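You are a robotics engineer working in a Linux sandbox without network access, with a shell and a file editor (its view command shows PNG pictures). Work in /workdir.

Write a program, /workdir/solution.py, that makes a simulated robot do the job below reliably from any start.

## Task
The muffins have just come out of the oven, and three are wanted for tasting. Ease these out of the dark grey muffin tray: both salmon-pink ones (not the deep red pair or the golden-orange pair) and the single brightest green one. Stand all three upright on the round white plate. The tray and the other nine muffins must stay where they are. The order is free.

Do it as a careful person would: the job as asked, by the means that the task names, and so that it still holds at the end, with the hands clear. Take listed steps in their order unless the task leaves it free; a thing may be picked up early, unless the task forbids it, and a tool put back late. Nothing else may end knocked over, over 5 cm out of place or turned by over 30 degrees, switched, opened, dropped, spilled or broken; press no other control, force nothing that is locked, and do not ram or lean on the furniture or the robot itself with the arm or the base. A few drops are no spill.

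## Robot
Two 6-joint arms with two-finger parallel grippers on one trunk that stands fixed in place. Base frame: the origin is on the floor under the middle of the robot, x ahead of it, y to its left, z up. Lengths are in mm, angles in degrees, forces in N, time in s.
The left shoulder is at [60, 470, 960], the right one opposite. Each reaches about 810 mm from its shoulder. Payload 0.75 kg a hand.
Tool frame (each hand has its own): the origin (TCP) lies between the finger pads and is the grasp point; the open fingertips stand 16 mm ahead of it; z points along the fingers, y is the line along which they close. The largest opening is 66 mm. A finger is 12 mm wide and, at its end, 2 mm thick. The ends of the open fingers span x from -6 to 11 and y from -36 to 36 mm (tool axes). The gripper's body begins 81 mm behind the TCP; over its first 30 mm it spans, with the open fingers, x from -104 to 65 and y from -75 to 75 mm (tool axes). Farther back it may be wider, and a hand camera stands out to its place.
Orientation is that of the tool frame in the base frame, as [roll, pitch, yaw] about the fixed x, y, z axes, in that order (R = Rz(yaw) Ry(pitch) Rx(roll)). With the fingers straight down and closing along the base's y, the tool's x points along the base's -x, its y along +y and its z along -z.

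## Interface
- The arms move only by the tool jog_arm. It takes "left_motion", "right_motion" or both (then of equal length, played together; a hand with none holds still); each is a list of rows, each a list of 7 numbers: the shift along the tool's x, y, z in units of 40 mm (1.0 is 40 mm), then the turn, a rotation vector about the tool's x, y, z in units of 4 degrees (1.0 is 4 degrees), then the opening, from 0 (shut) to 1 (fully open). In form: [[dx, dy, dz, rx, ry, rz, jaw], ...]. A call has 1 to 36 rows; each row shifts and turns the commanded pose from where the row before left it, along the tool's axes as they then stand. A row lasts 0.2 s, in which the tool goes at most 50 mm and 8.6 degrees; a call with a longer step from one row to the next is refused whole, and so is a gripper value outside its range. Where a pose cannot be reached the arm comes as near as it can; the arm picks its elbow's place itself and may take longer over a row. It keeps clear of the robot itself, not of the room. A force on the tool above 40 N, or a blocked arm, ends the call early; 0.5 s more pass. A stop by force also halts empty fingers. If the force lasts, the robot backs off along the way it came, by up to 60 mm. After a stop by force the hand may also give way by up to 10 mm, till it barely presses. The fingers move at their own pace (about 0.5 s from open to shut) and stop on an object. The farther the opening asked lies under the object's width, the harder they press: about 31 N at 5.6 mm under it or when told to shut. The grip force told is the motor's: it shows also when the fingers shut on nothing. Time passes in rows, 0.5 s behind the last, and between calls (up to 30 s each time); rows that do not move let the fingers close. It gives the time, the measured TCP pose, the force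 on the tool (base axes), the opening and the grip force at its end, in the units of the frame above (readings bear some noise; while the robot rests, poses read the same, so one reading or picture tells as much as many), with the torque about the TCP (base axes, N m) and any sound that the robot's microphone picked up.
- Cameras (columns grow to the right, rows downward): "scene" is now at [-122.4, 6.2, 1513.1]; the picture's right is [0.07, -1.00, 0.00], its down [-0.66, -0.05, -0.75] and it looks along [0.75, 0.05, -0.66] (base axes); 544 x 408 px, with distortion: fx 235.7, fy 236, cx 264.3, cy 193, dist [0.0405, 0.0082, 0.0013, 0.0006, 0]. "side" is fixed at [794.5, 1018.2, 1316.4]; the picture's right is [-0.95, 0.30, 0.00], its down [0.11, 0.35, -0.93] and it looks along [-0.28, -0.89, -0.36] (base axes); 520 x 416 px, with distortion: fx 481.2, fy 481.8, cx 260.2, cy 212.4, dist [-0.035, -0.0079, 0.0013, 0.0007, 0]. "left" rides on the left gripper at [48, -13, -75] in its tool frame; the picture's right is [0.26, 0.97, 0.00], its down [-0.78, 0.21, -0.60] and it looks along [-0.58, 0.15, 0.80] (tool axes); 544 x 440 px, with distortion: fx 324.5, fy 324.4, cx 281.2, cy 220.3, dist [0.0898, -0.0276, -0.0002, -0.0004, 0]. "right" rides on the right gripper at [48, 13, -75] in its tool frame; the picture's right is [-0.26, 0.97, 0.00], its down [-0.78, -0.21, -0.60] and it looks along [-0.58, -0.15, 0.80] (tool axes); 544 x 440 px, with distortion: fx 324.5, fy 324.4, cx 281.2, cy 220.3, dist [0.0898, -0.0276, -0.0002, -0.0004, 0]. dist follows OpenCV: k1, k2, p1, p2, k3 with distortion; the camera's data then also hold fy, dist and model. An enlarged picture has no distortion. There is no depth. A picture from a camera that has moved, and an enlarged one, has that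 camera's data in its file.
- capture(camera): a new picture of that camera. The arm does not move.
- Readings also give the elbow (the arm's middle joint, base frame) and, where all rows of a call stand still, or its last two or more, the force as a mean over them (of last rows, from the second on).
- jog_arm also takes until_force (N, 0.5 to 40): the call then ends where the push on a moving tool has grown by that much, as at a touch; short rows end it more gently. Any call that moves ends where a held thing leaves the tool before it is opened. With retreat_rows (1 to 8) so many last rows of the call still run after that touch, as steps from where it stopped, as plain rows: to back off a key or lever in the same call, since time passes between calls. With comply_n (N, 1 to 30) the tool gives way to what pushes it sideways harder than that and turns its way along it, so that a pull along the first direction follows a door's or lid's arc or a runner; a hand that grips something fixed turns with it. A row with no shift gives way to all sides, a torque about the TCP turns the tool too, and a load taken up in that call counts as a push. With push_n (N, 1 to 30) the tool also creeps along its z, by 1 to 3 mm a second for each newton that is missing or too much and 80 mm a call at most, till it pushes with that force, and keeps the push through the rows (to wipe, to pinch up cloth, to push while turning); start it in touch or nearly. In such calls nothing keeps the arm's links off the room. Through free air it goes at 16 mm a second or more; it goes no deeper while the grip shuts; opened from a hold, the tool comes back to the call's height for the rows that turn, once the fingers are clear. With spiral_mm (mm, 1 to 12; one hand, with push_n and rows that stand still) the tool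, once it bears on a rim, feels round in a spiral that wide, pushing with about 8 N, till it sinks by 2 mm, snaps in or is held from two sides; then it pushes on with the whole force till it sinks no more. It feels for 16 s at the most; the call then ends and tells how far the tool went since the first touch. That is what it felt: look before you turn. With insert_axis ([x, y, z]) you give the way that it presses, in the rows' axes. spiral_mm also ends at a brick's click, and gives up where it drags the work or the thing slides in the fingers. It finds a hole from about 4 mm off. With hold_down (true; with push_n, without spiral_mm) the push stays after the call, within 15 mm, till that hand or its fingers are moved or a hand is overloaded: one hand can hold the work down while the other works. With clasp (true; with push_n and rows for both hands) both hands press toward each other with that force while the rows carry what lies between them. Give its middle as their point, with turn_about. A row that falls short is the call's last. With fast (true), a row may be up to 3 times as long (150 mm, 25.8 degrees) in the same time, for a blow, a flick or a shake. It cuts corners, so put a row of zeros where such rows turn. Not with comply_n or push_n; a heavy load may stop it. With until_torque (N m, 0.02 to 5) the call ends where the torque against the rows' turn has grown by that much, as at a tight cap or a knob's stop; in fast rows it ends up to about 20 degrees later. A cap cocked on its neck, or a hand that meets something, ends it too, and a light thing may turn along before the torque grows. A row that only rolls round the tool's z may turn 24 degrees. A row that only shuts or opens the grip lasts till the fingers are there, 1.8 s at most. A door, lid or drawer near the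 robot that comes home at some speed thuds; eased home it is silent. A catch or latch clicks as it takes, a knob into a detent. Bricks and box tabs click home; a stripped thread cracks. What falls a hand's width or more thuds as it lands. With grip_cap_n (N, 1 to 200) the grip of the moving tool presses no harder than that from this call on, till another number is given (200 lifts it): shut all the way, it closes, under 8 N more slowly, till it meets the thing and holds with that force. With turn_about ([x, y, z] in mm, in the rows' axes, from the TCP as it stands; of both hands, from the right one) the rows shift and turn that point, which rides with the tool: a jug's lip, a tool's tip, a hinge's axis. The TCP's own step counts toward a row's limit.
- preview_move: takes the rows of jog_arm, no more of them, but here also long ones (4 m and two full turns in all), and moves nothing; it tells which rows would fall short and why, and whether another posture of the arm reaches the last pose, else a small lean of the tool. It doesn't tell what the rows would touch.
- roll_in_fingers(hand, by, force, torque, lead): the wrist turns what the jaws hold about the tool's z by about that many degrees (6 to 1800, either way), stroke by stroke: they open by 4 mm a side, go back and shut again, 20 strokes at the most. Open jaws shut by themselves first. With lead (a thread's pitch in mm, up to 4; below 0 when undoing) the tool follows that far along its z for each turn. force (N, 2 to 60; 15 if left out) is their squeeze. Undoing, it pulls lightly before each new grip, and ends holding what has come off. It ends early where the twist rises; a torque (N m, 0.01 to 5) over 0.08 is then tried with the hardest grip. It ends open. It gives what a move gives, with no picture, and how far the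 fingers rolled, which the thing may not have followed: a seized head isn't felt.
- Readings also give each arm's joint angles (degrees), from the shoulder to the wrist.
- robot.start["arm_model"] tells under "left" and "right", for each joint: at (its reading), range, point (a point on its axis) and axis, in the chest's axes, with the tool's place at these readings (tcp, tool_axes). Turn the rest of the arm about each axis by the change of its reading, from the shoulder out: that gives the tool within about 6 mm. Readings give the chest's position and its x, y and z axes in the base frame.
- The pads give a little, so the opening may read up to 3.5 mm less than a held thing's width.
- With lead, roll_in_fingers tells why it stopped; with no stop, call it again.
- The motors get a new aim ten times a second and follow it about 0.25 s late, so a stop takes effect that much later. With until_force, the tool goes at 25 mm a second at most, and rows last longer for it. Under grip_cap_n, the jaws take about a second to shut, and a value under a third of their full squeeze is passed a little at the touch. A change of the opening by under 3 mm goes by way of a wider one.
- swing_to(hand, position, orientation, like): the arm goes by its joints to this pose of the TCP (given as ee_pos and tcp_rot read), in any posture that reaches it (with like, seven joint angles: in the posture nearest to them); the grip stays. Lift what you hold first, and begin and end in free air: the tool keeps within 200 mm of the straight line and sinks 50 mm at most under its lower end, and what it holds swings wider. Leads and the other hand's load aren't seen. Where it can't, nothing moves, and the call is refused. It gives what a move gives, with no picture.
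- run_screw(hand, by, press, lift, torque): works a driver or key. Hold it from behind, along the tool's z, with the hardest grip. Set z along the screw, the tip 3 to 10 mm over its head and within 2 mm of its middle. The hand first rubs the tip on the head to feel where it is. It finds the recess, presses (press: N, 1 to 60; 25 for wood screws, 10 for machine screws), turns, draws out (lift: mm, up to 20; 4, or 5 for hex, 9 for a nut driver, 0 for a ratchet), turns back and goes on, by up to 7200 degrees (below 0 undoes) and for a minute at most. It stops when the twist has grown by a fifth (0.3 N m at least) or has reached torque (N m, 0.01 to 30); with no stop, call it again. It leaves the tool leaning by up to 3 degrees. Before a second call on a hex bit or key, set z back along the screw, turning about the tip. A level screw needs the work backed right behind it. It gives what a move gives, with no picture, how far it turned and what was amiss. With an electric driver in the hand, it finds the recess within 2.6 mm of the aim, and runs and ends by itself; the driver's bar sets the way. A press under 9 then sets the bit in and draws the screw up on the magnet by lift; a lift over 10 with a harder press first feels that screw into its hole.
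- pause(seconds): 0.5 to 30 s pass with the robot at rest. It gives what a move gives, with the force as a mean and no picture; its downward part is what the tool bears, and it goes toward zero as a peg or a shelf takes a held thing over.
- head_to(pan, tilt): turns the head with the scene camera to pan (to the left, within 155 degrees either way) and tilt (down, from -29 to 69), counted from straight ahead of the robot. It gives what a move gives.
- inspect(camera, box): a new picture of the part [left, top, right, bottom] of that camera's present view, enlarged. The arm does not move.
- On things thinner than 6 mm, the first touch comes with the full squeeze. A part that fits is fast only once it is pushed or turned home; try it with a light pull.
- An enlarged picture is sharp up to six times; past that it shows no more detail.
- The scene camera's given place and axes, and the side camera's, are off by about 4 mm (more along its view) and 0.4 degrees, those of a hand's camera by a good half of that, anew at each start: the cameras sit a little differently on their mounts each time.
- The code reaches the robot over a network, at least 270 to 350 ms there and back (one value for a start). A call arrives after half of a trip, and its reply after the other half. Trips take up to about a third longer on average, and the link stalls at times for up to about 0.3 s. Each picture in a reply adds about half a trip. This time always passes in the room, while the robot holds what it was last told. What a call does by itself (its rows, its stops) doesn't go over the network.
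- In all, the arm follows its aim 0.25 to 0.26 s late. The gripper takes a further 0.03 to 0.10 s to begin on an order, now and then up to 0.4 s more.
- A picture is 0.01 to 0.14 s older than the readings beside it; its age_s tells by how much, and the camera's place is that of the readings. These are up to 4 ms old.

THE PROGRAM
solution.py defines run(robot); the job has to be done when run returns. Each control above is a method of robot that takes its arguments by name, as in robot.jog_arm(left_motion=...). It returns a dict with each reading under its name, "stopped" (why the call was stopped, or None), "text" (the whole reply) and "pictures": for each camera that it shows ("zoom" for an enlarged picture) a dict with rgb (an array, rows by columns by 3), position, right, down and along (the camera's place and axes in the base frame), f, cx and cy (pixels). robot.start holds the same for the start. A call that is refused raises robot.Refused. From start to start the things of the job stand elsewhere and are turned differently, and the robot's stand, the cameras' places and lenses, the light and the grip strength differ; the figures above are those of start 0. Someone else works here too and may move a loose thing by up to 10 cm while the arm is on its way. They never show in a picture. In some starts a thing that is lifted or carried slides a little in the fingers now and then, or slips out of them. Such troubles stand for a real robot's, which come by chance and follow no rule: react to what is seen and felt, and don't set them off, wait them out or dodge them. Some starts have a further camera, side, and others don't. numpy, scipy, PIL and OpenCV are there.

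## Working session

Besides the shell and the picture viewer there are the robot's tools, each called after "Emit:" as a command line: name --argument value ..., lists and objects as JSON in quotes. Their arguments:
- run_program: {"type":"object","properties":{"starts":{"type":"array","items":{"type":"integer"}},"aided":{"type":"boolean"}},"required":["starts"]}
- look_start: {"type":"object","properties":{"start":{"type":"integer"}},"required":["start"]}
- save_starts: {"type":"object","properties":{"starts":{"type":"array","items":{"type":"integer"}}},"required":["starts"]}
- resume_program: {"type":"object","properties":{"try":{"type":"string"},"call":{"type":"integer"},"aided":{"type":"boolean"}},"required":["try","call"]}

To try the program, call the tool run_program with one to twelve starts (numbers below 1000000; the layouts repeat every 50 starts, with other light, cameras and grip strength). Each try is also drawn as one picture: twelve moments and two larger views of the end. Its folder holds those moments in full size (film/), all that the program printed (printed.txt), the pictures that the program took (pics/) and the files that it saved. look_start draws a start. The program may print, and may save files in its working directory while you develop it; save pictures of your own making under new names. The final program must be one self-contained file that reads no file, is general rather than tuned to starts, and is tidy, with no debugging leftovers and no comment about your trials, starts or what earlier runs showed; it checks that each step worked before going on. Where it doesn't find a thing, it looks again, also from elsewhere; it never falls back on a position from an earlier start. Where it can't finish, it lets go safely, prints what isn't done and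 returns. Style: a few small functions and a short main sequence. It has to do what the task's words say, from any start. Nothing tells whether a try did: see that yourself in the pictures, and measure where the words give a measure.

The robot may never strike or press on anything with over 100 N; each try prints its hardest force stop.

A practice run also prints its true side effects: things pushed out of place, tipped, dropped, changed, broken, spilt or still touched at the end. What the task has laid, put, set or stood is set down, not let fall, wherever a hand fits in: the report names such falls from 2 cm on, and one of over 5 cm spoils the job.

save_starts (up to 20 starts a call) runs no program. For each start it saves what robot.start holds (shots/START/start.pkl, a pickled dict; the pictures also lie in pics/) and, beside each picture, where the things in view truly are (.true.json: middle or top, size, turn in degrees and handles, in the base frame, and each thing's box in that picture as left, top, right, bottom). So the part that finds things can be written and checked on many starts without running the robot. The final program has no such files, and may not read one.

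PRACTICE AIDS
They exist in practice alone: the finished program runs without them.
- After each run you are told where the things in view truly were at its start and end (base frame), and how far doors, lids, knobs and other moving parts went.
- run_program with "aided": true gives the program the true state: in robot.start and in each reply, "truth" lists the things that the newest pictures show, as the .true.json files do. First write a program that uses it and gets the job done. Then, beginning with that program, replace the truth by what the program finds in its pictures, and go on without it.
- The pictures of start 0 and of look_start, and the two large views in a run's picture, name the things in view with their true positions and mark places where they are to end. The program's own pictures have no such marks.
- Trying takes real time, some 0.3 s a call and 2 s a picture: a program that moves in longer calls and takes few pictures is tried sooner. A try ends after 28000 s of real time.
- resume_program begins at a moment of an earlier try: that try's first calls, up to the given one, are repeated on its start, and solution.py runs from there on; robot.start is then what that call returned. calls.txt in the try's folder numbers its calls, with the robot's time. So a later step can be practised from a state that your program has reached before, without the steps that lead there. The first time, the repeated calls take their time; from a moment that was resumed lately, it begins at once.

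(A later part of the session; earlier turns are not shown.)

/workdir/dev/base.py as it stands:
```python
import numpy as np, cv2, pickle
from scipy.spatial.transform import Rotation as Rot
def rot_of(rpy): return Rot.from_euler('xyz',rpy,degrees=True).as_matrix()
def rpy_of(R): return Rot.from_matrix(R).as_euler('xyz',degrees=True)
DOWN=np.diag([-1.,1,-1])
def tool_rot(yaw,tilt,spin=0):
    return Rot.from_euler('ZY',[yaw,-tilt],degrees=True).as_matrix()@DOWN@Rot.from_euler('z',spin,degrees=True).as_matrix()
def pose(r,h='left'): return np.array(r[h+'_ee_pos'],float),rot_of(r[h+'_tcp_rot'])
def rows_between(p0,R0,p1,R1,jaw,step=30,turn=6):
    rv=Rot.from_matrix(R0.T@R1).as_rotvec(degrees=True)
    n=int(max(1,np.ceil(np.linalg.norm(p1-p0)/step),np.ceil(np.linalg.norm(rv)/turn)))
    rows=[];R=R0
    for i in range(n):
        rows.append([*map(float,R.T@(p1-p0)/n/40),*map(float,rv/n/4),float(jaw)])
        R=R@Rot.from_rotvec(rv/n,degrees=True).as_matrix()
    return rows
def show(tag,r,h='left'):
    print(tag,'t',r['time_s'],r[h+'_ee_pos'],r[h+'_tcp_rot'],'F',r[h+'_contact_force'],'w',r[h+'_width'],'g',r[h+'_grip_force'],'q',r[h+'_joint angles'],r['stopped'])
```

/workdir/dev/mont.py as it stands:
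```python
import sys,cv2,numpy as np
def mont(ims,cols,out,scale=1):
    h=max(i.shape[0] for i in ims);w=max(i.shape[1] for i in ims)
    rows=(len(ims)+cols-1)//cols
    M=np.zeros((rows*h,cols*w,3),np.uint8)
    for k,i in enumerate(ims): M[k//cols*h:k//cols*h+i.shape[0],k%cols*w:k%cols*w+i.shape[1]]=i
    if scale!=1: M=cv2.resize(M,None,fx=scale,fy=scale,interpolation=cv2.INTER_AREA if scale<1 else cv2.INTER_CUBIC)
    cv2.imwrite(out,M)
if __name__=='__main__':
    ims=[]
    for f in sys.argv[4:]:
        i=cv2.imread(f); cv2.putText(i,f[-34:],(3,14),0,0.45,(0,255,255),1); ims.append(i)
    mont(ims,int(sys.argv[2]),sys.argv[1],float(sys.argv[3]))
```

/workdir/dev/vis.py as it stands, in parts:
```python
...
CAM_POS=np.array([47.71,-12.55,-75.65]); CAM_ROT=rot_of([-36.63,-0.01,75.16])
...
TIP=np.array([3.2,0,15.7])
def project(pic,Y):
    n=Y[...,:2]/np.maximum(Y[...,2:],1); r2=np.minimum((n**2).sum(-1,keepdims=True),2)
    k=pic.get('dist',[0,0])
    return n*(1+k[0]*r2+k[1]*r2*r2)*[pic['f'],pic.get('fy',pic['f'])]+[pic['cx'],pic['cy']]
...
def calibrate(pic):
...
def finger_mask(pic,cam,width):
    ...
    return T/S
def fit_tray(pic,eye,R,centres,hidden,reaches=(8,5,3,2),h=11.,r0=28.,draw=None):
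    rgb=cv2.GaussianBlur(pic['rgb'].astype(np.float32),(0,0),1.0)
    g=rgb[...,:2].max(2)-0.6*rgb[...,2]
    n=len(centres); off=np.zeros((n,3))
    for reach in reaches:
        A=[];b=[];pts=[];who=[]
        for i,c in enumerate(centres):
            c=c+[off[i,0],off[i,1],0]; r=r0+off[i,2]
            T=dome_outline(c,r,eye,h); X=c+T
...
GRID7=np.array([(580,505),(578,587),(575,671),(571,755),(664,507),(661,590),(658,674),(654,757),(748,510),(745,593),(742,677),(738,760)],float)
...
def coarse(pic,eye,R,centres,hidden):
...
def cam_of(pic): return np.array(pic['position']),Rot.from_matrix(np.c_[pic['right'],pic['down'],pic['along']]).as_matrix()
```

View /workdir/dev/m1.png

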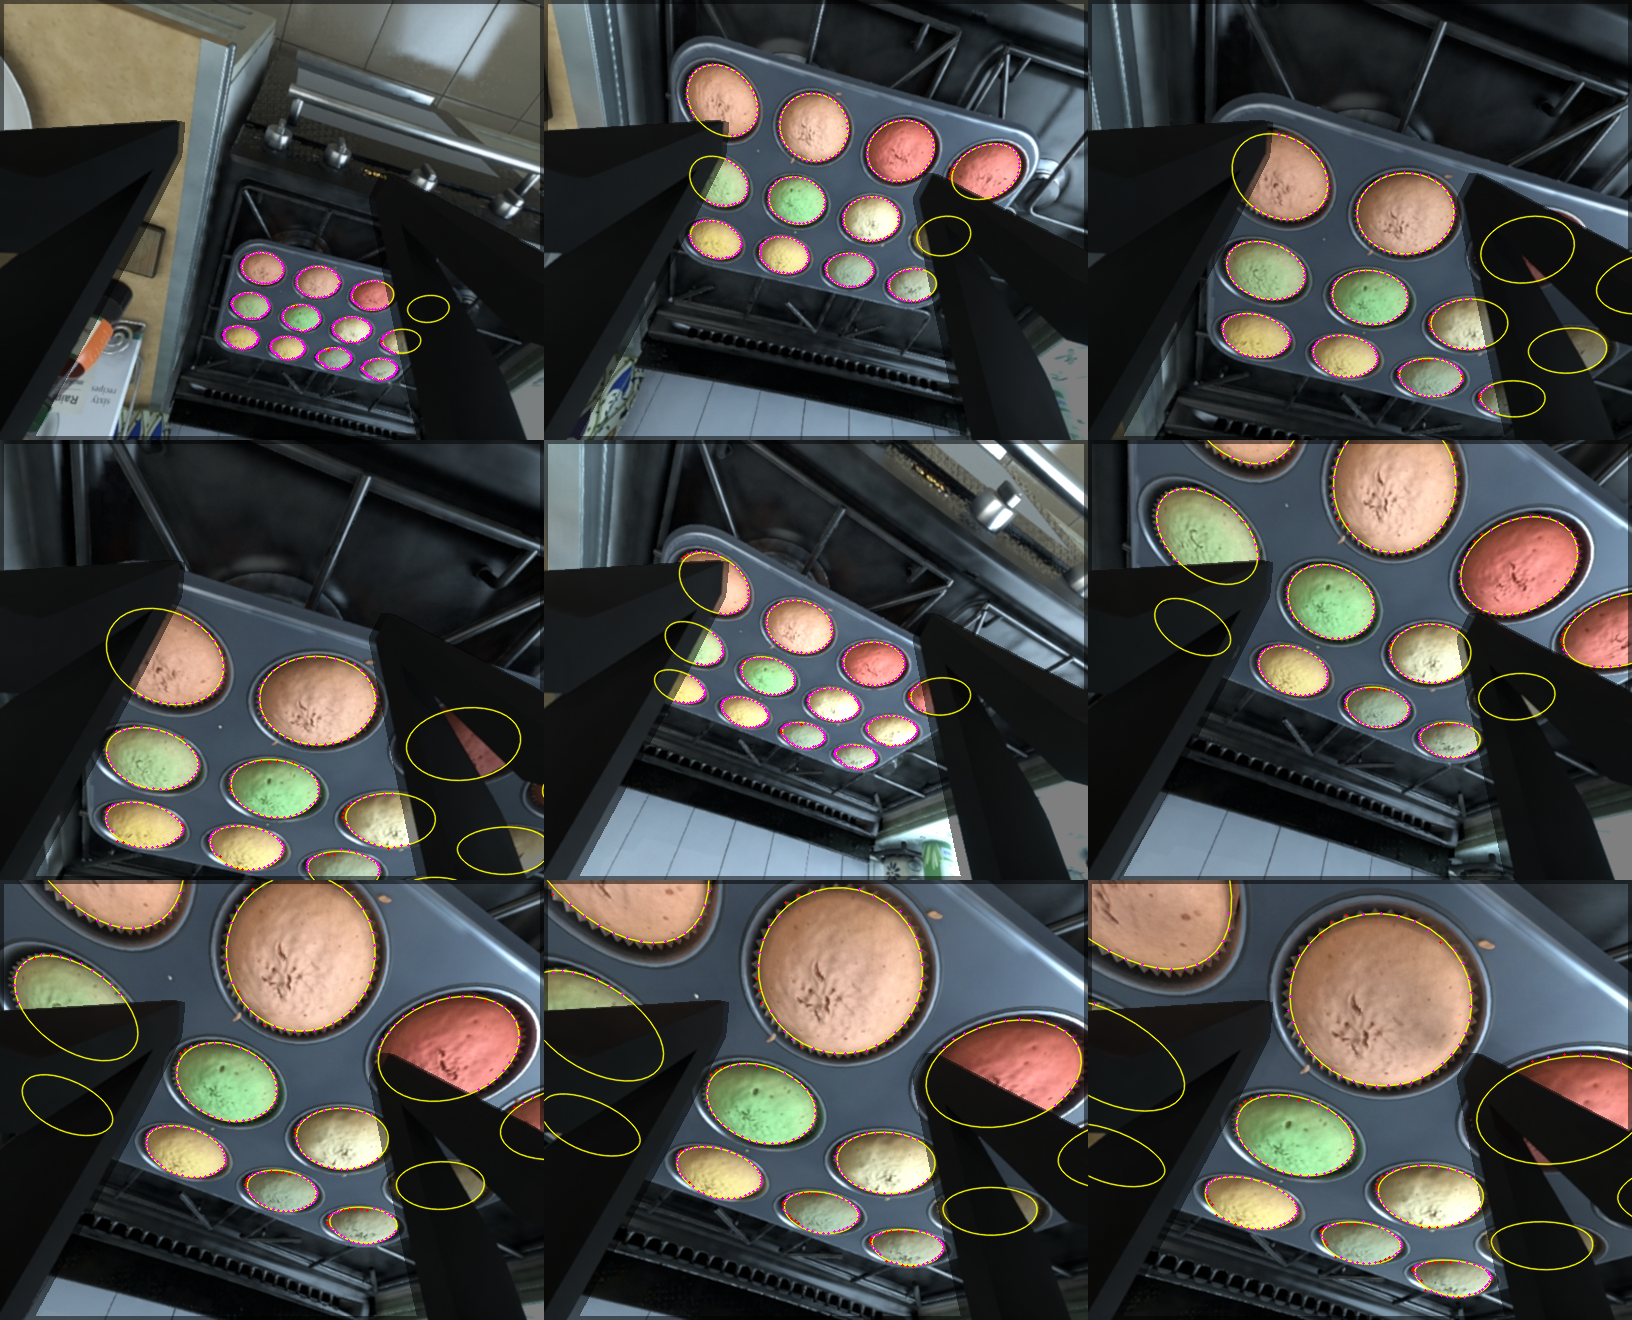

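```bash
cd /workdir; sed -i 's/h=11.,r0=28./h=11.,r0=30./' dev/vis.py; cat > dev/e3.py <<'E'
def run(robot):
    np.set_printoptions(precision=1,suppress=True,linewidth=200)
    r=robot.start
    things=r['truth']['things'] if isinstance(r['truth'],dict) else r['truth']
    g=[np.array(t['centre']) for t in things if t['name']=='bright green muffin'][0]
    plate=[np.array(t['top']) for t in things if t['name']=='plate'][0]
    C=np.c_[GRID7+g[:2]-GRID7[5],np.full(12,938.)]
    log=[]; S=dict(r=r,jaw=1)
    def shift(d,Q=np.eye(3),jaw=None,step=30,hold=0,**k):
        p,R=pose(S['r'])
        if jaw is not None: S['jaw']=jaw
        S['r']=robot.jog_arm(left_motion=rows_between(p,R,p+np.array(d,float),Q@R,S['jaw'],step)+[[0]*6+[S['jaw']]]*hold,**k); log.append(S['r'])
    def go(p1,R1,**k):
        p,R=pose(S['r']); shift(p1-p,R1@R.T,**k)
    def cap():
        x=robot.capture(camera='left'); log.append(x); S['truth']=x['truth']; return x['pictures']['left']
    def look(first=False):
        pic=cap(); eye,R=cam_of(pic); hid=finger_mask(pic,cam,S['r']['left_width'])
        if first: e1,R1=coarse(pic,eye,R,C,hid)
        else: e1,R1=eye+R@S['dp'],R@S['dR']
        e2,R2,off,cnt,res=fit_tray(pic,e1,R1,C,hid)
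        S['dp'],S['dR']=R.T@(e2-eye),R.T@R2
        Rt=R2@CAM_ROT.T; tip=e2+Rt@(TIP-cam); p,Rr=pose(S['r'])
        print('tip',tip-C[i],'read',p+Rr@TIP-C[i],'rot',Rot.from_matrix(Rt@R0.T).as_rotvec(degrees=True),'F',S['r']['left_contact_force'],'w',S['r']['left_width'],S['r']['left_grip_force'],off[i],S['r']['stopped'],tr())
        return tip,Rt
    def tr():
        T=S['truth']['things'] if isinstance(S['truth'],dict) else S['truth']
        t=min([t for t in T if 'muffin' in t['name'] and 'corners' in t],key=lambda t:np.linalg.norm(np.array(t['centre'])[:2]-C[i,:2]))
        return t['centre'],t['top_z'],[c[2] for c in t['corners']]
    def side():
        pic=robot.start['pictures']['side']; e,R=cam_of(pic); u,v=project(pic,(C[i]+[0,0,10]-e)@R)
        log.append(robot.inspect(camera='side',box=[int(u-45),int(v-36),int(u+45),int(v+36)]))
    go(plate+[20,60,150],tool_rot(-20,0)); cam,sc=calibrate(cap()); print(cam,sc,(cam-CAM_POS)@CAM_ROT)
    i=1; R0=tool_rot(13,5)
    go(np.array([440,560,1100]),R0)
    go(C[i]+[-20,0,70],R0)
    tip,Rt=look(True)
    for z in (30,18,10,5):
        Q=R0@Rt.T
        shift(C[i]+[0,0,z]-tip-(R0-Rt)@TIP,Q); tip,Rt=look()
    side()
    for k in range(6):
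        shift([0,0,-3]); look()
    side()
    shift([0,0,0],jaw=0,hold=6,grip_cap_n=6); look(); side()
    for k in range(3):
        shift([0,0,15],step=5); look()
    side()
    pickle.dump(log,open('log.pkl','wb'))
E
cat dev/base.py dev/vis.py dev/e3.py > solution.py
```

```text
(no output)
```

Emit:
run_program --starts '[7]' --aided true

```text
start 7: the program ran to its end; ended at 37 s after 37 calls; force stops 0; side effects: muffin is still touched; picture: runs/006_start7/film.png
truly, at the start (base frame, mm): pink muffin middle [580.0, 505.0, 930.0]; plate top [441.0, 132.0, 946.0], turned -89.0 degrees; pink muffin middle [578.0, 587.0, 932.0]; bright green muffin middle [661.0, 590.0, 932.0]; wooden coaster middle [594.0, 316.0, 944.0], turned -94.0 degrees; cooker front right knob middle [427.0, 475.0, 825.0], turned to 0.0 degrees (shut 0.0, open 160.0); side plate middle [441.0, 132.0, 950.0], turned -89.0 degrees; lid middle [698.0, 301.0, 1118.0], turned -70.0 degrees; soda bottle middle [698.0, 301.0, 1031.0], turned -70.0 degrees; large burner cap middle [590.0, 557.0, 901.0], turned -90.0 degrees; large burner crown middle [590.0, 557.0, 892.0], turned -90.0 degrees; cooker back right knob middle [427.0, 565.0, 825.0], turned to 0.0 degrees (shut 0.0, open 160.0); pale green muffin middle [664.0, 507.0, 932.0]; red muffin middle [575.0, 671.0, 932.0]; muffin tin middle [659.0, 632.0, 925.0], turned -88.0 degrees; pan support middle [705.0, 564.0, 895.0], turned -90.0 degrees
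truly, at the end (base frame, mm): pink muffin middle [580.0, 505.0, 930.0]; plate top [441.0, 132.0, 946.0], turned -89.0 degrees; pink muffin middle [574.0, 586.0, 959.0]; bright green muffin middle [661.0, 590.0, 932.0]; large burner cap middle [590.0, 557.0, 901.0], turned -90.0 degrees; large burner crown middle [590.0, 557.0, 892.0], turned -90.0 degrees; red muffin middle [575.0, 671.0, 932.0]; muffin tin middle [659.0, 632.0, 925.0], turned -88.0 degrees; pale green muffin middle [664.0, 507.0, 932.0]; yellow muffin middle [658.0, 674.0, 932.0]; pan support middle [705.0, 564.0, 895.0], turned -90.0 degrees; red muffin middle [571.0, 755.0, 931.0]; orange muffin middle [745.0, 594.0, 932.0]; yellow muffin middle [655.0, 757.0, 932.0]; orange muffin middle [748.0, 510.0, 932.0]; olive green muffin middle [742.0, 677.0, 932.0]
truly, parts that move: cooker front right knob turns from 0 (shut) to 160 (open) degrees: 0 at the start, 0 to 0 on the way, 0 at the end; cooker back right knob turns from 0 (shut) to 160 (open) degrees: 0 at the start, 0 to 0 on the way, 0 at the end; top drawer slides from 0 (shut) to 615 (open) mm: 0 at the start, 0 to 0 on the way, 0 at the end; cooker oven dial turns from 0 (shut) to 260 (open) degrees: 0 at the start, 0 to 0 on the way, 0 at the end
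9.0, 939.0, 938.0])
tip [-0.5  2.1 30.3] read [-0.9  1.  30.6] rot [-0.4  0.4  0.7] F [-21.3, -4.5, -4.7] w 65.7 0.1 [-0.2  0.1  1.3] None ([578.0, 587.0, 932.0], 950.0, [938.0, 939.0, 939.0, 938.0])
tip [ 2.9  0.5 18.8] read [ 2.5  0.1 19.2] rot [ 0.2 -0.3  0.2] F [4.9, 1.5, 6.0] w 65.7 0.1 [-0.2  0.1  1.3] None ([578.0, 587.0, 932.0], 950.0, [938.0, 939.0, 939.0, 938.0])
tip [ 0.9 -0.3  3.9] read [-0.2 -1.4  6.2] rot [0.5 0.2 0.3] F [9.9, 2.5, 6.1] w 65.7 0.1 [ 0.1 -0.1  0.8] None ([578.0, 587.0, 932.0], 950.0, [938.0, 939.0, 939.0, 938.0])
tip [ 0.5 -1.4  2.9] read [-0.9 -2.3  4.5] rot [ 0.2  0.4 -0.1] F [7.2, -0.3, 3.6] w 65.7 0.0 [ 0.1 -0.2  0.8] None ([578.0, 587.0, 932.0], 950.0, [938.0, 939.0, 939.0, 938.0])
tip [ 0.2 -1.4  2.4] read [-1.  -2.2  4. ] rot [ 0.2  0.4 -0.1] F [11.9, 2.4, 7.5] w 65.7 0.1 [ 0.1 -0.2  0.8] None ([578.0, 587.0, 932.0], 950.0, [938.0, 939.0, 939.0, 938.0])
tip [-0.5 -1.4  3.1] read [-0.8 -2.   3.8] rot [-0.1  0.1 -0.2] F [15.9, 2.0, 13.2] w 65.7 0.1 [-0.1 -0.1  1. ] None ([578.0, 587.0, 932.0], 950.0, [938.0, 939.0, 939.0, 938.0])
tip [-0.2 -1.3  2.9] read [-0.7 -2.   3.7] rot [ 0.1 -0.1 -0.1] F [15.7, 2.4, 14.2] w 65.7 0.0 [-0.1 -0.2  1. ] None ([578.0, 587.0, 932.0], 950.0, [938.0, 939.0, 939.0, 938.0])
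tip [-0.2 -1.4  2.9] read [-0.7 -2.   3.7] rot [ 0.2 -0.2 -0. ] F [7.0, 0.8, 15.3] w 65.7 0.1 [-0.1 -0.2  1. ] None ([578.0, 587.0, 932.0], 950.0, [938.0, 939.0, 939.0, 938.0])
tip [ 0.8 -0.9  2.8] read [-0.  -1.7  3.6] rot [ 0.3 -0.8  0.5] F [10.5, 0.8, 17.4] w 65.6 0.0 [ 0.1 -0.1  0.9] None ([578.0, 587.0, 932.0], 950.0, [938.0, 939.0, 939.0, 938.0])
tip [ 0.6 -1.   3. ] read [ 0.  -1.6  3.6] rot [ 0.4 -0.9  0.5] F [8.9, 0.3, 19.8] w 65.6 0.0 [-0.  -0.2  1. ] None ([578.0, 587.0, 932.0], 950.0, [938.0, 939.0, 939.0, 938.0])
tip [ 1.1 -0.1 -7.1] read [-0.3 -1.  -6.4] rot [ 0.8 -0.1  0.1] F [-4.9, -1.3, 2.6] w 41.0 4.1 [ 0.3 -0.1  1.1] None ([578.0, 587.0, 931.0], 950.0, [937.0, 940.0, 932.0, 937.0])
tip [-0.3 -1.  -1.8] read [-2.3 -1.5 -0.7] rot [0.6 0.6 0.1] F [-15.2, -4.1, -5.9] w 38.1 3.6 [0.2 0.2 2. ] None ([575.0, 586.0, 935.0], 954.0, [940.0, 943.0, 937.0, 940.0])
tip [ 0.8 -1.2  8.3] read [-3.2 -1.6 10.2] rot [0.6 0.5 0.1] F [-12.7, -3.8, -6.9] w 38.0 3.9 [-0.2  0.  -0.7] None ([575.0, 586.0, 946.0], 964.0, [950.0, 954.0, 948.0, 952.0])
tip [-2.5 -2.3 23.9] read [-3.5 -1.7 23.8] rot [ 0.4  1.2 -0.2] F [-11.0, -2.5, -7.8] w 38.0 3.4 [-0.1  0.5 -0.2] None ([574.0, 586.0, 959.0], 977.0, [963.0, 967.0, 961.0, 965.0])
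```

```bash
cd /workdir; head -3 runs/006_start7/printed.txt; python3 dev/mont.py dev/m1.png 3 1 $(ls runs/006_start7/pics/*.png | grep -v 000_ | tail -9)
```

```text
[ 48.6 -13.1 -77.4] 0.2712491 [-0.3  0.2 -2. ]
tip [-21.8   1.4  67.1] read [-23.5  -0.7  67.5] rot [-4.2 -2.7  2.8] F [-18.2, -5.0, -5.0] w 65.7 0.0 [-0.4  0.4  1.2] None ([578.0, 587.0, 932.0], 950.0, [938.0, 939.0, 939.0, 938.0])
tip [-0.5  2.1 30.3] read [-0.9  1.  30.6] rot [-0.4  0.4  0.7] F [-21.3, -4.5, -4.7] w 65.7 0.1 [-0.2  0.1  1.3] None ([578.0, 587.0, 932.0], 950.0, [938.0, 939.0, 939.0, 938.0])
```

View /workdir/dev/m1.png

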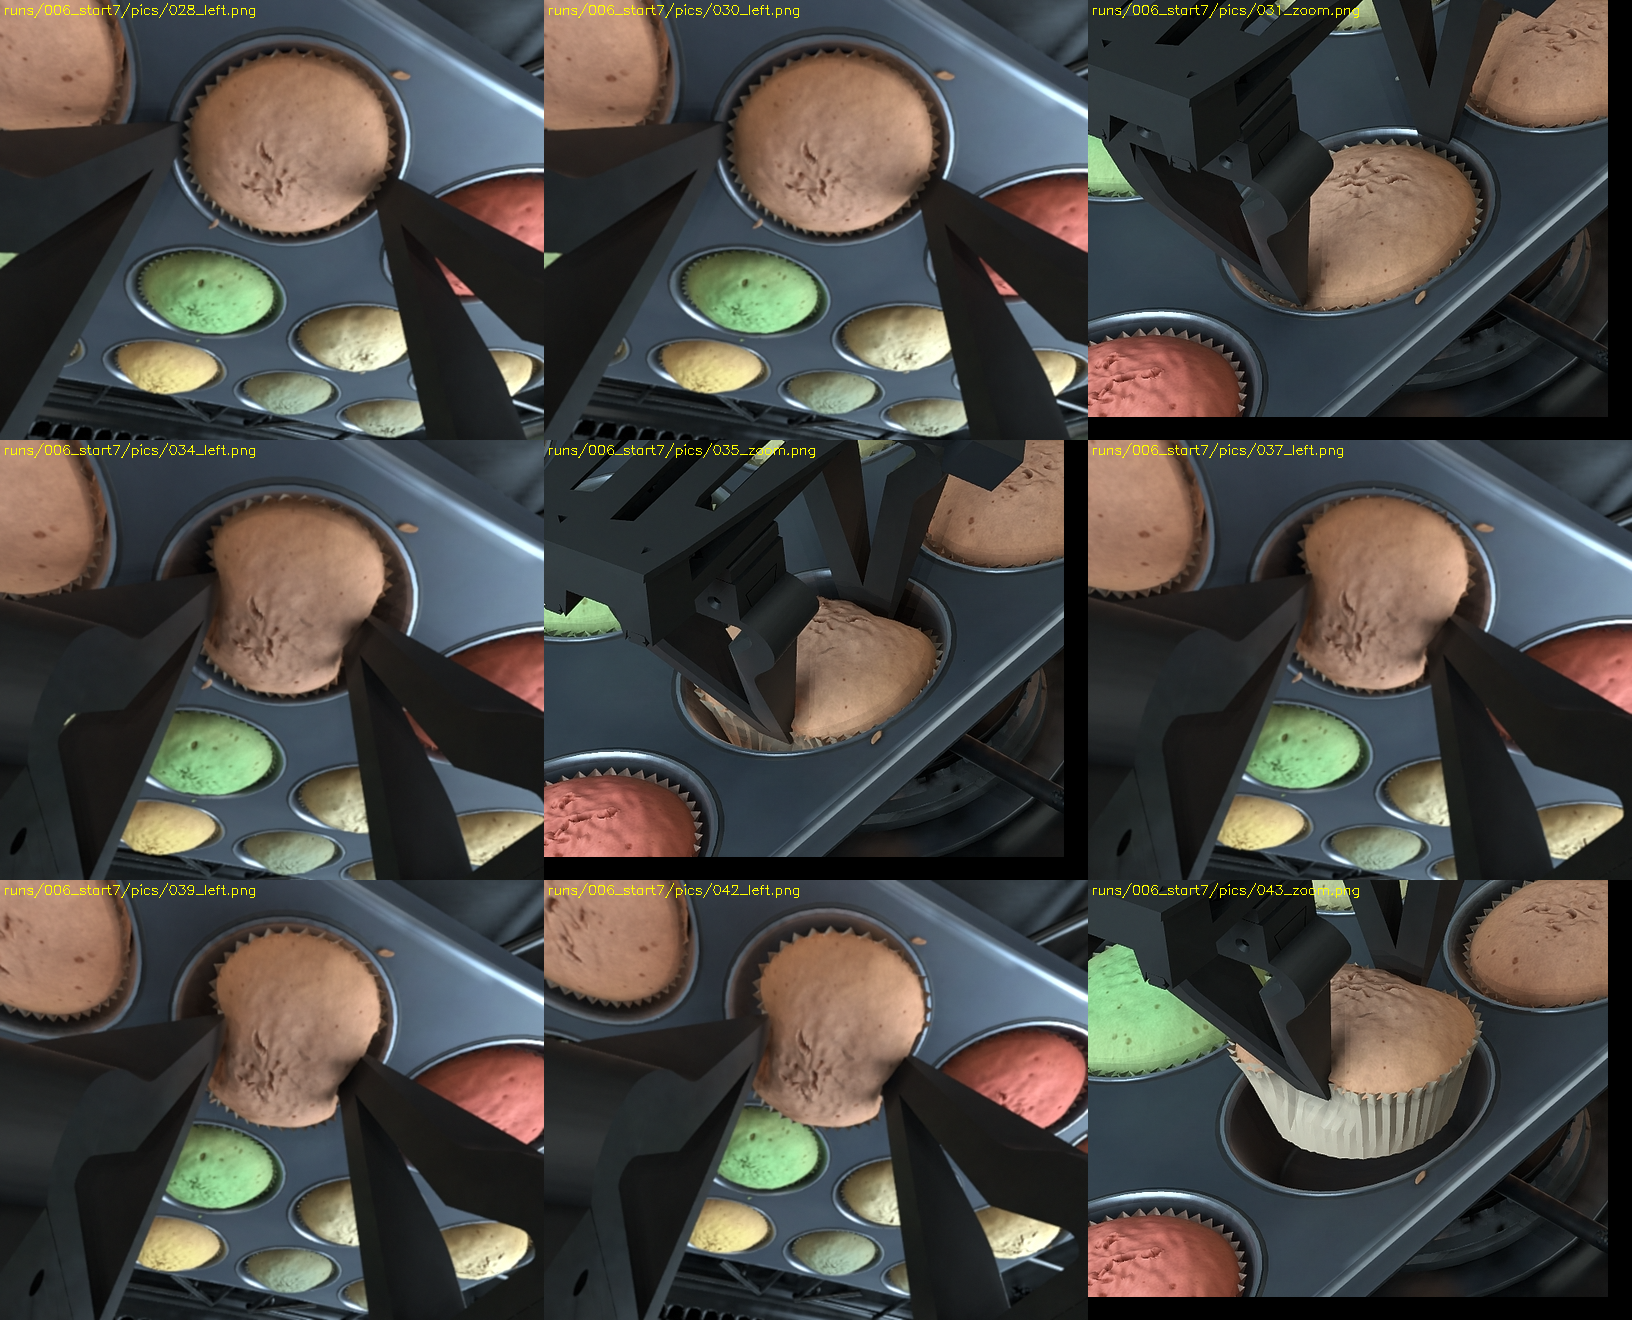

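```bash
cd /workdir; cat > dev/e4.py <<'E'
def run(robot):
    np.set_printoptions(precision=1,suppress=True,linewidth=200)
    r=robot.start
    log=[]; S=dict(r=r,jaw=1)
    p,R=pose(r)
    def go(p1,R1,jaw=1,**k):
        nonlocal p,R
        p1=np.array(p1,float)
        r=robot.jog_arm(left_motion=rows_between(p,R,p1,R1,jaw,**k)); p,R=p1,R1
        pm,Rm=pose(r)
        print('cmd',p1.round(1),'wrist',np.linalg.norm(p1-200*R1[:,2]-[60,470,960]).round(1),'err',(pm-p1).round(1),Rot.from_matrix(Rm@R1.T).as_rotvec(degrees=True).round(1),r['left_contact_force'],r['left_joint angles'],r['stopped'],[l for l in r['text'].split('\n') if 'reach' in l]); return r
    R0=tool_rot(8,45)
    go([350,450,1150],tool_rot(0,10))
    for d in (520,560,570,580,586,592,596,600,603):
        a=np.radians(8); h=130; rad=np.sqrt(d*d-(h+50)**2)
        w=np.array([60+rad*np.cos(a),470+rad*np.sin(a),960+h+50])
        go(w+200*R0[:,2],R0)
        go(p-[0,0,10],R0,step=4)
        go(p+[0,0,10],R0,step=4)
    robot.capture(camera='left');robot.capture(camera='side')
    go(p-[40,5,0],R0,step=10)
E
cat dev/base.py dev/vis.py dev/e4.py > solution.py
```

```text
(no output)
```

Emit:
run_program --starts '[0]' --aided true

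```text
start 0: the program ran to its end; ended at 44 s after 31 calls; force stops 0; side effects: none; picture: runs/007_start0/film.png
truly, at the start (base frame, mm): pink muffin middle [680.0, 455.0, 930.0]; plate top [544.0, -57.0, 946.0], turned 167.0 degrees; pink muffin middle [678.0, 537.0, 932.0]; bright green muffin middle [761.0, 540.0, 932.0]; side plate middle [544.0, -57.0, 950.0], turned 167.0 degrees
truly, at the end (base frame, mm): pink muffin middle [671.0, 456.0, 930.0]; plate top [544.0, -57.0, 946.0], turned 167.0 degrees; pink muffin middle [671.0, 538.0, 932.0]; bright green muffin middle [757.0, 542.0, 938.0]; muffin tin middle [754.0, 581.0, 925.0], turned -89.0 degrees; yellow muffin middle [752.0, 623.0, 932.0]; red muffin middle [671.0, 622.0, 932.0]; large burner cap middle [690.0, 507.0, 901.0], turned -90.0 degrees; large burner crown middle [690.0, 507.0, 892.0], turned -90.0 degrees; pan support middle [805.0, 514.0, 895.0], turned -90.0 degrees; pale green muffin middle [756.0, 456.0, 932.0]; orange muffin middle [839.0, 540.0, 932.0]; olive green muffin middle [838.0, 624.0, 932.0]; yellow muffin middle [753.0, 706.0, 932.0]; orange muffin middle [840.0, 457.0, 932.0]; red muffin middle [669.0, 706.0, 931.0]
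truly, parts that move: cooker front right knob turns from 0 (shut) to 160 (open) degrees: 0 at the start, 0 to 0 on the way, 0 at the end; cooker back right knob turns from 0 (shut) to 160 (open) degrees: 0 at the start, 0 to 0 on the way, 0 at the end
3] [-1.3  0.4  0. ] [5.5, 0.0, 5.9] [-8.2, 44.2, 0.0, 47.1, 1.4, 44.3, -0.3] None []
cmd [746.  566.4 998.6] wrist 580.0 err [-0.6 -1.  -6.9] [-1.3  0.5  0. ] [-28.3, -4.5, -5.2] [-8.2, 44.4, 0.0, 45.2, 1.4, 46.0, -0.3] None []
cmd [752.3 567.3 998.6] wrist 586.0 err [-2.4 -1.3 -6.8] [-1.3  0.5  0. ] [-28.8, -5.1, -5.1] [-8.2, 45.9, 0.0, 42.4, 1.4, 47.4, -0.3] None []
cmd [752.3 567.3 988.6] wrist 583.0 err [-0.2 -0.9 -1.8] [-1.3  0.3  0. ] [-1.8, -0.1, 4.5] [-8.2, 46.6, 0.0, 42.2, 1.3, 46.7, -0.2] None []
cmd [752.3 567.3 998.6] wrist 586.0 err [ 0.  -0.9 -5.7] [-1.3  0.4  0. ] [-31.6, -4.6, -5.4] [-8.2, 46.9, 0.0, 40.5, 1.3, 48.4, -0.2] None []
cmd [758.5 568.2 998.6] wrist 592.0 err [-0.3 -1.1 -5.7] [-1.3  0.5 -0.1] [-31.4, -3.8, -6.7] [-8.2, 49.3, 0.0, 35.8, 1.3, 50.6, -0.2] None []
cmd [758.5 568.2 988.6] wrist 589.0 err [-0.3 -0.6 -5.2] [-1.3  0.4  0.1] [7.2, 1.7, 5.3] [-8.2, 49.1, 0.0, 38.1, 1.2, 48.5, -0.1] None []
cmd [758.5 568.2 998.6] wrist 592.0 err [-0.8 -1.  -9.9] [-1.3  0.8  0.1] [-28.2, -3.6, -6.5] [-8.2, 49.3, 0.0, 36.5, 1.2, 50.2, -0.1] None []
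cmd [762.7 568.8 998.6] wrist 596.0 err [-1.4 -1.1 -6.2] [-1.3  0.5  0. ] [-31.9, -5.1, -5.7] [-8.2, 50.9, 0.0, 32.9, 1.2, 51.9, -0.1] None []
cmd [762.7 568.8 988.6] wrist 593.1 err [ 0.4 -0.9 -0.3] [-1.2  0.1  0. ] [3.6, 0.9, 6.9] [-8.2, 51.1, 0.0, 33.5, 1.2, 50.8, -0.1] None []
cmd [762.7 568.8 998.6] wrist 596.0 err [ 0.5 -0.6 -6.8] [-1.2  0.4  0.1] [-32.6, -4.7, -6.1] [-8.2, 51.8, 0.0, 31.4, 1.2, 52.5, -0.1] None []
cmd [766.8 569.3 998.6] wrist 600.0 err [-0.5 -0.8 -7.6] [-1.2  0.5  0.1] [-31.4, -4.9, -4.6] [-8.2, 53.7, 0.0, 27.8, 1.2, 54.2, -0.1] None []
cmd [766.8 569.3 988.6] wrist 597.1 err [ 0.5 -0.5 -7. ] [-1.2  0.5  0.1] [8.0, 1.8, 6.6] [-8.2, 53.4, 0.0, 30.2, 1.2, 52.1, -0.1] None []
cmd [766.8 569.3 998.6] wrist 600.0 err [ 0.4 -0.8 -7.3] [-1.2  0.5 -0. ] [-29.6, -4.3, -5.5] [-8.2, 54.4, 0.0, 26.3, 1.2, 55.0, -0.1] None []
cmd [770.  569.8 998.6] wrist 603.0 err [ 2.1 -0.7 -4.9] [-1.3  0.2  0. ] [5.6, 1.7, 3.4] [-8.2, 58.6, 0.0, 17.8, 1.1, 59.0, 0.0] None []
cmd [770.  569.8 988.6] wrist 600.1 err [ -0.6  -0.8 -18.3] [-1.4  1.7  0.1] [-3.1, -1.3, -0.3] [-8.2, 56.3, 0.0, 26.2, 1.2, 54.5, 0.0] None []
cmd [770.  569.8 998.6] wrist 603.0 err [  0.8  -0.6 -17.9] [-1.4  1.3  0.1] [-12.6, -1.5, -4.2] [-8.2, 57.7, 0.0, 21.7, 1.1, 57.2, 0.1] None []
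cmd [730.  564.8 998.6] wrist 564.7 err [  0.3  -1.5 -34.8] [-1.7  3.1  0.1] [28.6, 3.5, 1.2] [-8.2, 42.1, 0.0, 53.5, 1.4, 42.7, -0.2] None []
```

```bash
cd /workdir; cat $(ls -d runs/* | tail -1)/printed.txt
```

```text
cmd [ 350.  450. 1150.] wrist 464.0 err [ 3.7 -0.2 -7.1] [-1.   1.6  0. ] [9.3, -1.7, 4.0] [3.6, -15.9, 0.0, 91.4, 0.5, 96.2, 3.8] None []
cmd [683.1 557.6 998.6] wrist 520.0 err [-4.5 -5.1 -6.2] [-1.3  1.  -0.1] [-17.2, -3.5, -1.3] [-7.9, 27.7, 0.0, 74.1, 1.5, 34.4, -0.4] None []
cmd [683.1 557.6 988.6] wrist 516.6 err [ 0.5 -2.2  0.1] [-1.2  0.1  0. ] [2.9, -1.4, 6.3] [-8.1, 28.6, 0.0, 73.9, 1.7, 32.9, -0.6] None []
cmd [683.1 557.6 998.6] wrist 520.0 err [ -1.5  -2.3 -12.3] [-1.4  0.9  0. ] [-10.3, -2.2, -3.1] [-8.1, 28.6, 0.0, 73.9, 1.7, 33.7, -0.6] None []
cmd [725.2 563.5 998.6] wrist 560.0 err [-3.1 -2.2 -4.4] [-1.3  0.4  0. ] [-23.0, -3.1, -4.2] [-8.2, 37.5, 0.0, 57.3, 1.6, 40.9, -0.5] None []
cmd [725.2 563.5 988.6] wrist 556.9 err [ 0.  -1.6 -0.9] [-1.2  0.1  0. ] [3.2, -0.3, 6.9] [-8.2, 38.3, 0.0, 57.3, 1.5, 39.8, -0.5] None []
cmd [725.2 563.5 998.6] wrist 560.0 err [-1.  -1.7 -9.7] [-1.3  0.7  0. ] [-20.8, -2.8, -4.3] [-8.2, 38.3, 0.0, 56.6, 1.5, 41.0, -0.5] None []
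cmd [735.6 565.  998.6] wrist 570.0 err [-0.1 -1.5 -5.7] [-1.3  0.4  0. ] [-25.6, -4.0, -4.4] [-8.2, 41.2, 0.0, 50.9, 1.4, 43.6, -0.3] None []
cmd [735.6 565.  988.6] wrist 566.9 err [ 0.2 -1.1 -0.8] [-1.3  0.2  0.1] [3.0, 0.8, 6.2] [-8.2, 41.2, 0.0, 52.0, 1.4, 42.2, -0.3] None []
cmd [735.6 565.  998.6] wrist 570.0 err [-0.4 -1.2 -8.8] [-1.3  0.6  0. ] [-26.0, -3.9, -4.9] [-8.2, 41.3, 0.0, 51.2, 1.4, 43.3, -0.4] None []
cmd [746.  566.4 998.6] wrist 580.0 err [-1.4 -1.3 -6. ] [-1.3  0.5  0. ] [-28.2, -3.5, -5.2] [-8.2, 44.1, 0.0, 45.5, 1.4, 46.1, -0.4] None []
cmd [746.  566.4 988.6] wrist 577.0 err [-0.9 -1.1 -4.3] [-1.3  0.4  0. ] [5.5, 0.0, 5.9] [-8.2, 44.2, 0.0, 47.1, 1.4, 44.3, -0.3] None []
cmd [746.  566.4 998.6] wrist 580.0 err [-0.6 -1.  -6.9] [-1.3  0.5  0. ] [-28.3, -4.5, -5.2] [-8.2, 44.4, 0.0, 45.2, 1.4, 46.0, -0.3] None []
cmd [752.3 567.3 998.6] wrist 586.0 err [-2.4 -1.3 -6.8] [-1.3  0.5  0. ] [-28.8, -5.1, -5.1] [-8.2, 45.9, 0.0, 42.4, 1.4, 47.4, -0.3] None []
cmd [752.3 567.3 988.6] wrist 583.0 err [-0.2 -0.9 -1.8] [-1.3  0.3  0. ] [-1.8, -0.1, 4.5] [-8.2, 46.6, 0.0, 42.2, 1.3, 46.7, -0.2] None []
cmd [752.3 567.3 998.6] wrist 586.0 err [ 0.  -0.9 -5.7] [-1.3  0.4  0. ] [-31.6, -4.6, -5.4] [-8.2, 46.9, 0.0, 40.5, 1.3, 48.4, -0.2] None []
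cmd [758.5 568.2 998.6] wrist 592.0 err [-0.3 -1.1 -5.7] [-1.3  0.5 -0.1] [-31.4, -3.8, -6.7] [-8.2, 49.3, 0.0, 35.8, 1.3, 50.6, -0.2] None []
cmd [758.5 568.2 988.6] wrist 589.0 err [-0.3 -0.6 -5.2] [-1.3  0.4  0.1] [7.2, 1.7, 5.3] [-8.2, 49.1, 0.0, 38.1, 1.2, 48.5, -0.1] None []
cmd [758.5 568.2 998.6] wrist 592.0 err [-0.8 -1.  -9.9] [-1.3  0.8  0.1] [-28.2, -3.6, -6.5] [-8.2, 49.3, 0.0, 36.5, 1.2, 50.2, -0.1] None []
cmd [762.7 568.8 998.6] wrist 596.0 err [-1.4 -1.1 -6.2] [-1.3  0.5  0. ] [-31.9, -5.1, -5.7] [-8.2, 50.9, 0.0, 32.9, 1.2, 51.9, -0.1] None []
cmd [762.7 568.8 988.6] wrist 593.1 err [ 0.4 -0.9 -0.3] [-1.2  0.1  0. ] [3.6, 0.9, 6.9] [-8.2, 51.1, 0.0, 33.5, 1.2, 50.8, -0.1] None []
cmd [762.7 568.8 998.6] wrist 596.0 err [ 0.5 -0.6 -6.8] [-1.2  0.4  0.1] [-32.6, -4.7, -6.1] [-8.2, 51.8, 0.0, 31.4, 1.2, 52.5, -0.1] None []
cmd [766.8 569.3 998.6] wrist 600.0 err [-0.5 -0.8 -7.6] [-1.2  0.5  0.1] [-31.4, -4.9, -4.6] [-8.2, 53.7, 0.0, 27.8, 1.2, 54.2, -0.1] None []
cmd [766.8 569.3 988.6] wrist 597.1 err [ 0.5 -0.5 -7. ] [-1.2  0.5  0.1] [8.0, 1.8, 6.6] [-8.2, 53.4, 0.0, 30.2, 1.2, 52.1, -0.1] None []
cmd [766.8 569.3 998.6] wrist 600.0 err [ 0.4 -0.8 -7.3] [-1.2  0.5 -0. ] [-29.6, -4.3, -5.5] [-8.2, 54.4, 0.0, 26.3, 1.2, 55.0, -0.1] None []
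cmd [770.  569.8 998.6] wrist 603.0 err [ 2.1 -0.7 -4.9] [-1.3  0.2  0. ] [5.6, 1.7, 3.4] [-8.2, 58.6, 0.0, 17.8, 1.1, 59.0, 0.0] None []
cmd [770.  569.8 988.6] wrist 600.1 err [ -0.6  -0.8 -18.3] [-1.4  1.7  0.1] [-3.1, -1.3, -0.3] [-8.2, 56.3, 0.0, 26.2, 1.2, 54.5, 0.0] None []
cmd [770.  569.8 998.6] wrist 603.0 err [  0.8  -0.6 -17.9] [-1.4  1.3  0.1] [-12.6, -1.5, -4.2] [-8.2, 57.7, 0.0, 21.7, 1.1, 57.2, 0.1] None []
cmd [730.  564.8 998.6] wrist 564.7 err [  0.3  -1.5 -34.8] [-1.7  3.1  0.1] [28.6, 3.5, 1.2] [-8.2, 42.1, 0.0, 53.5, 1.4, 42.7, -0.2] None []
```

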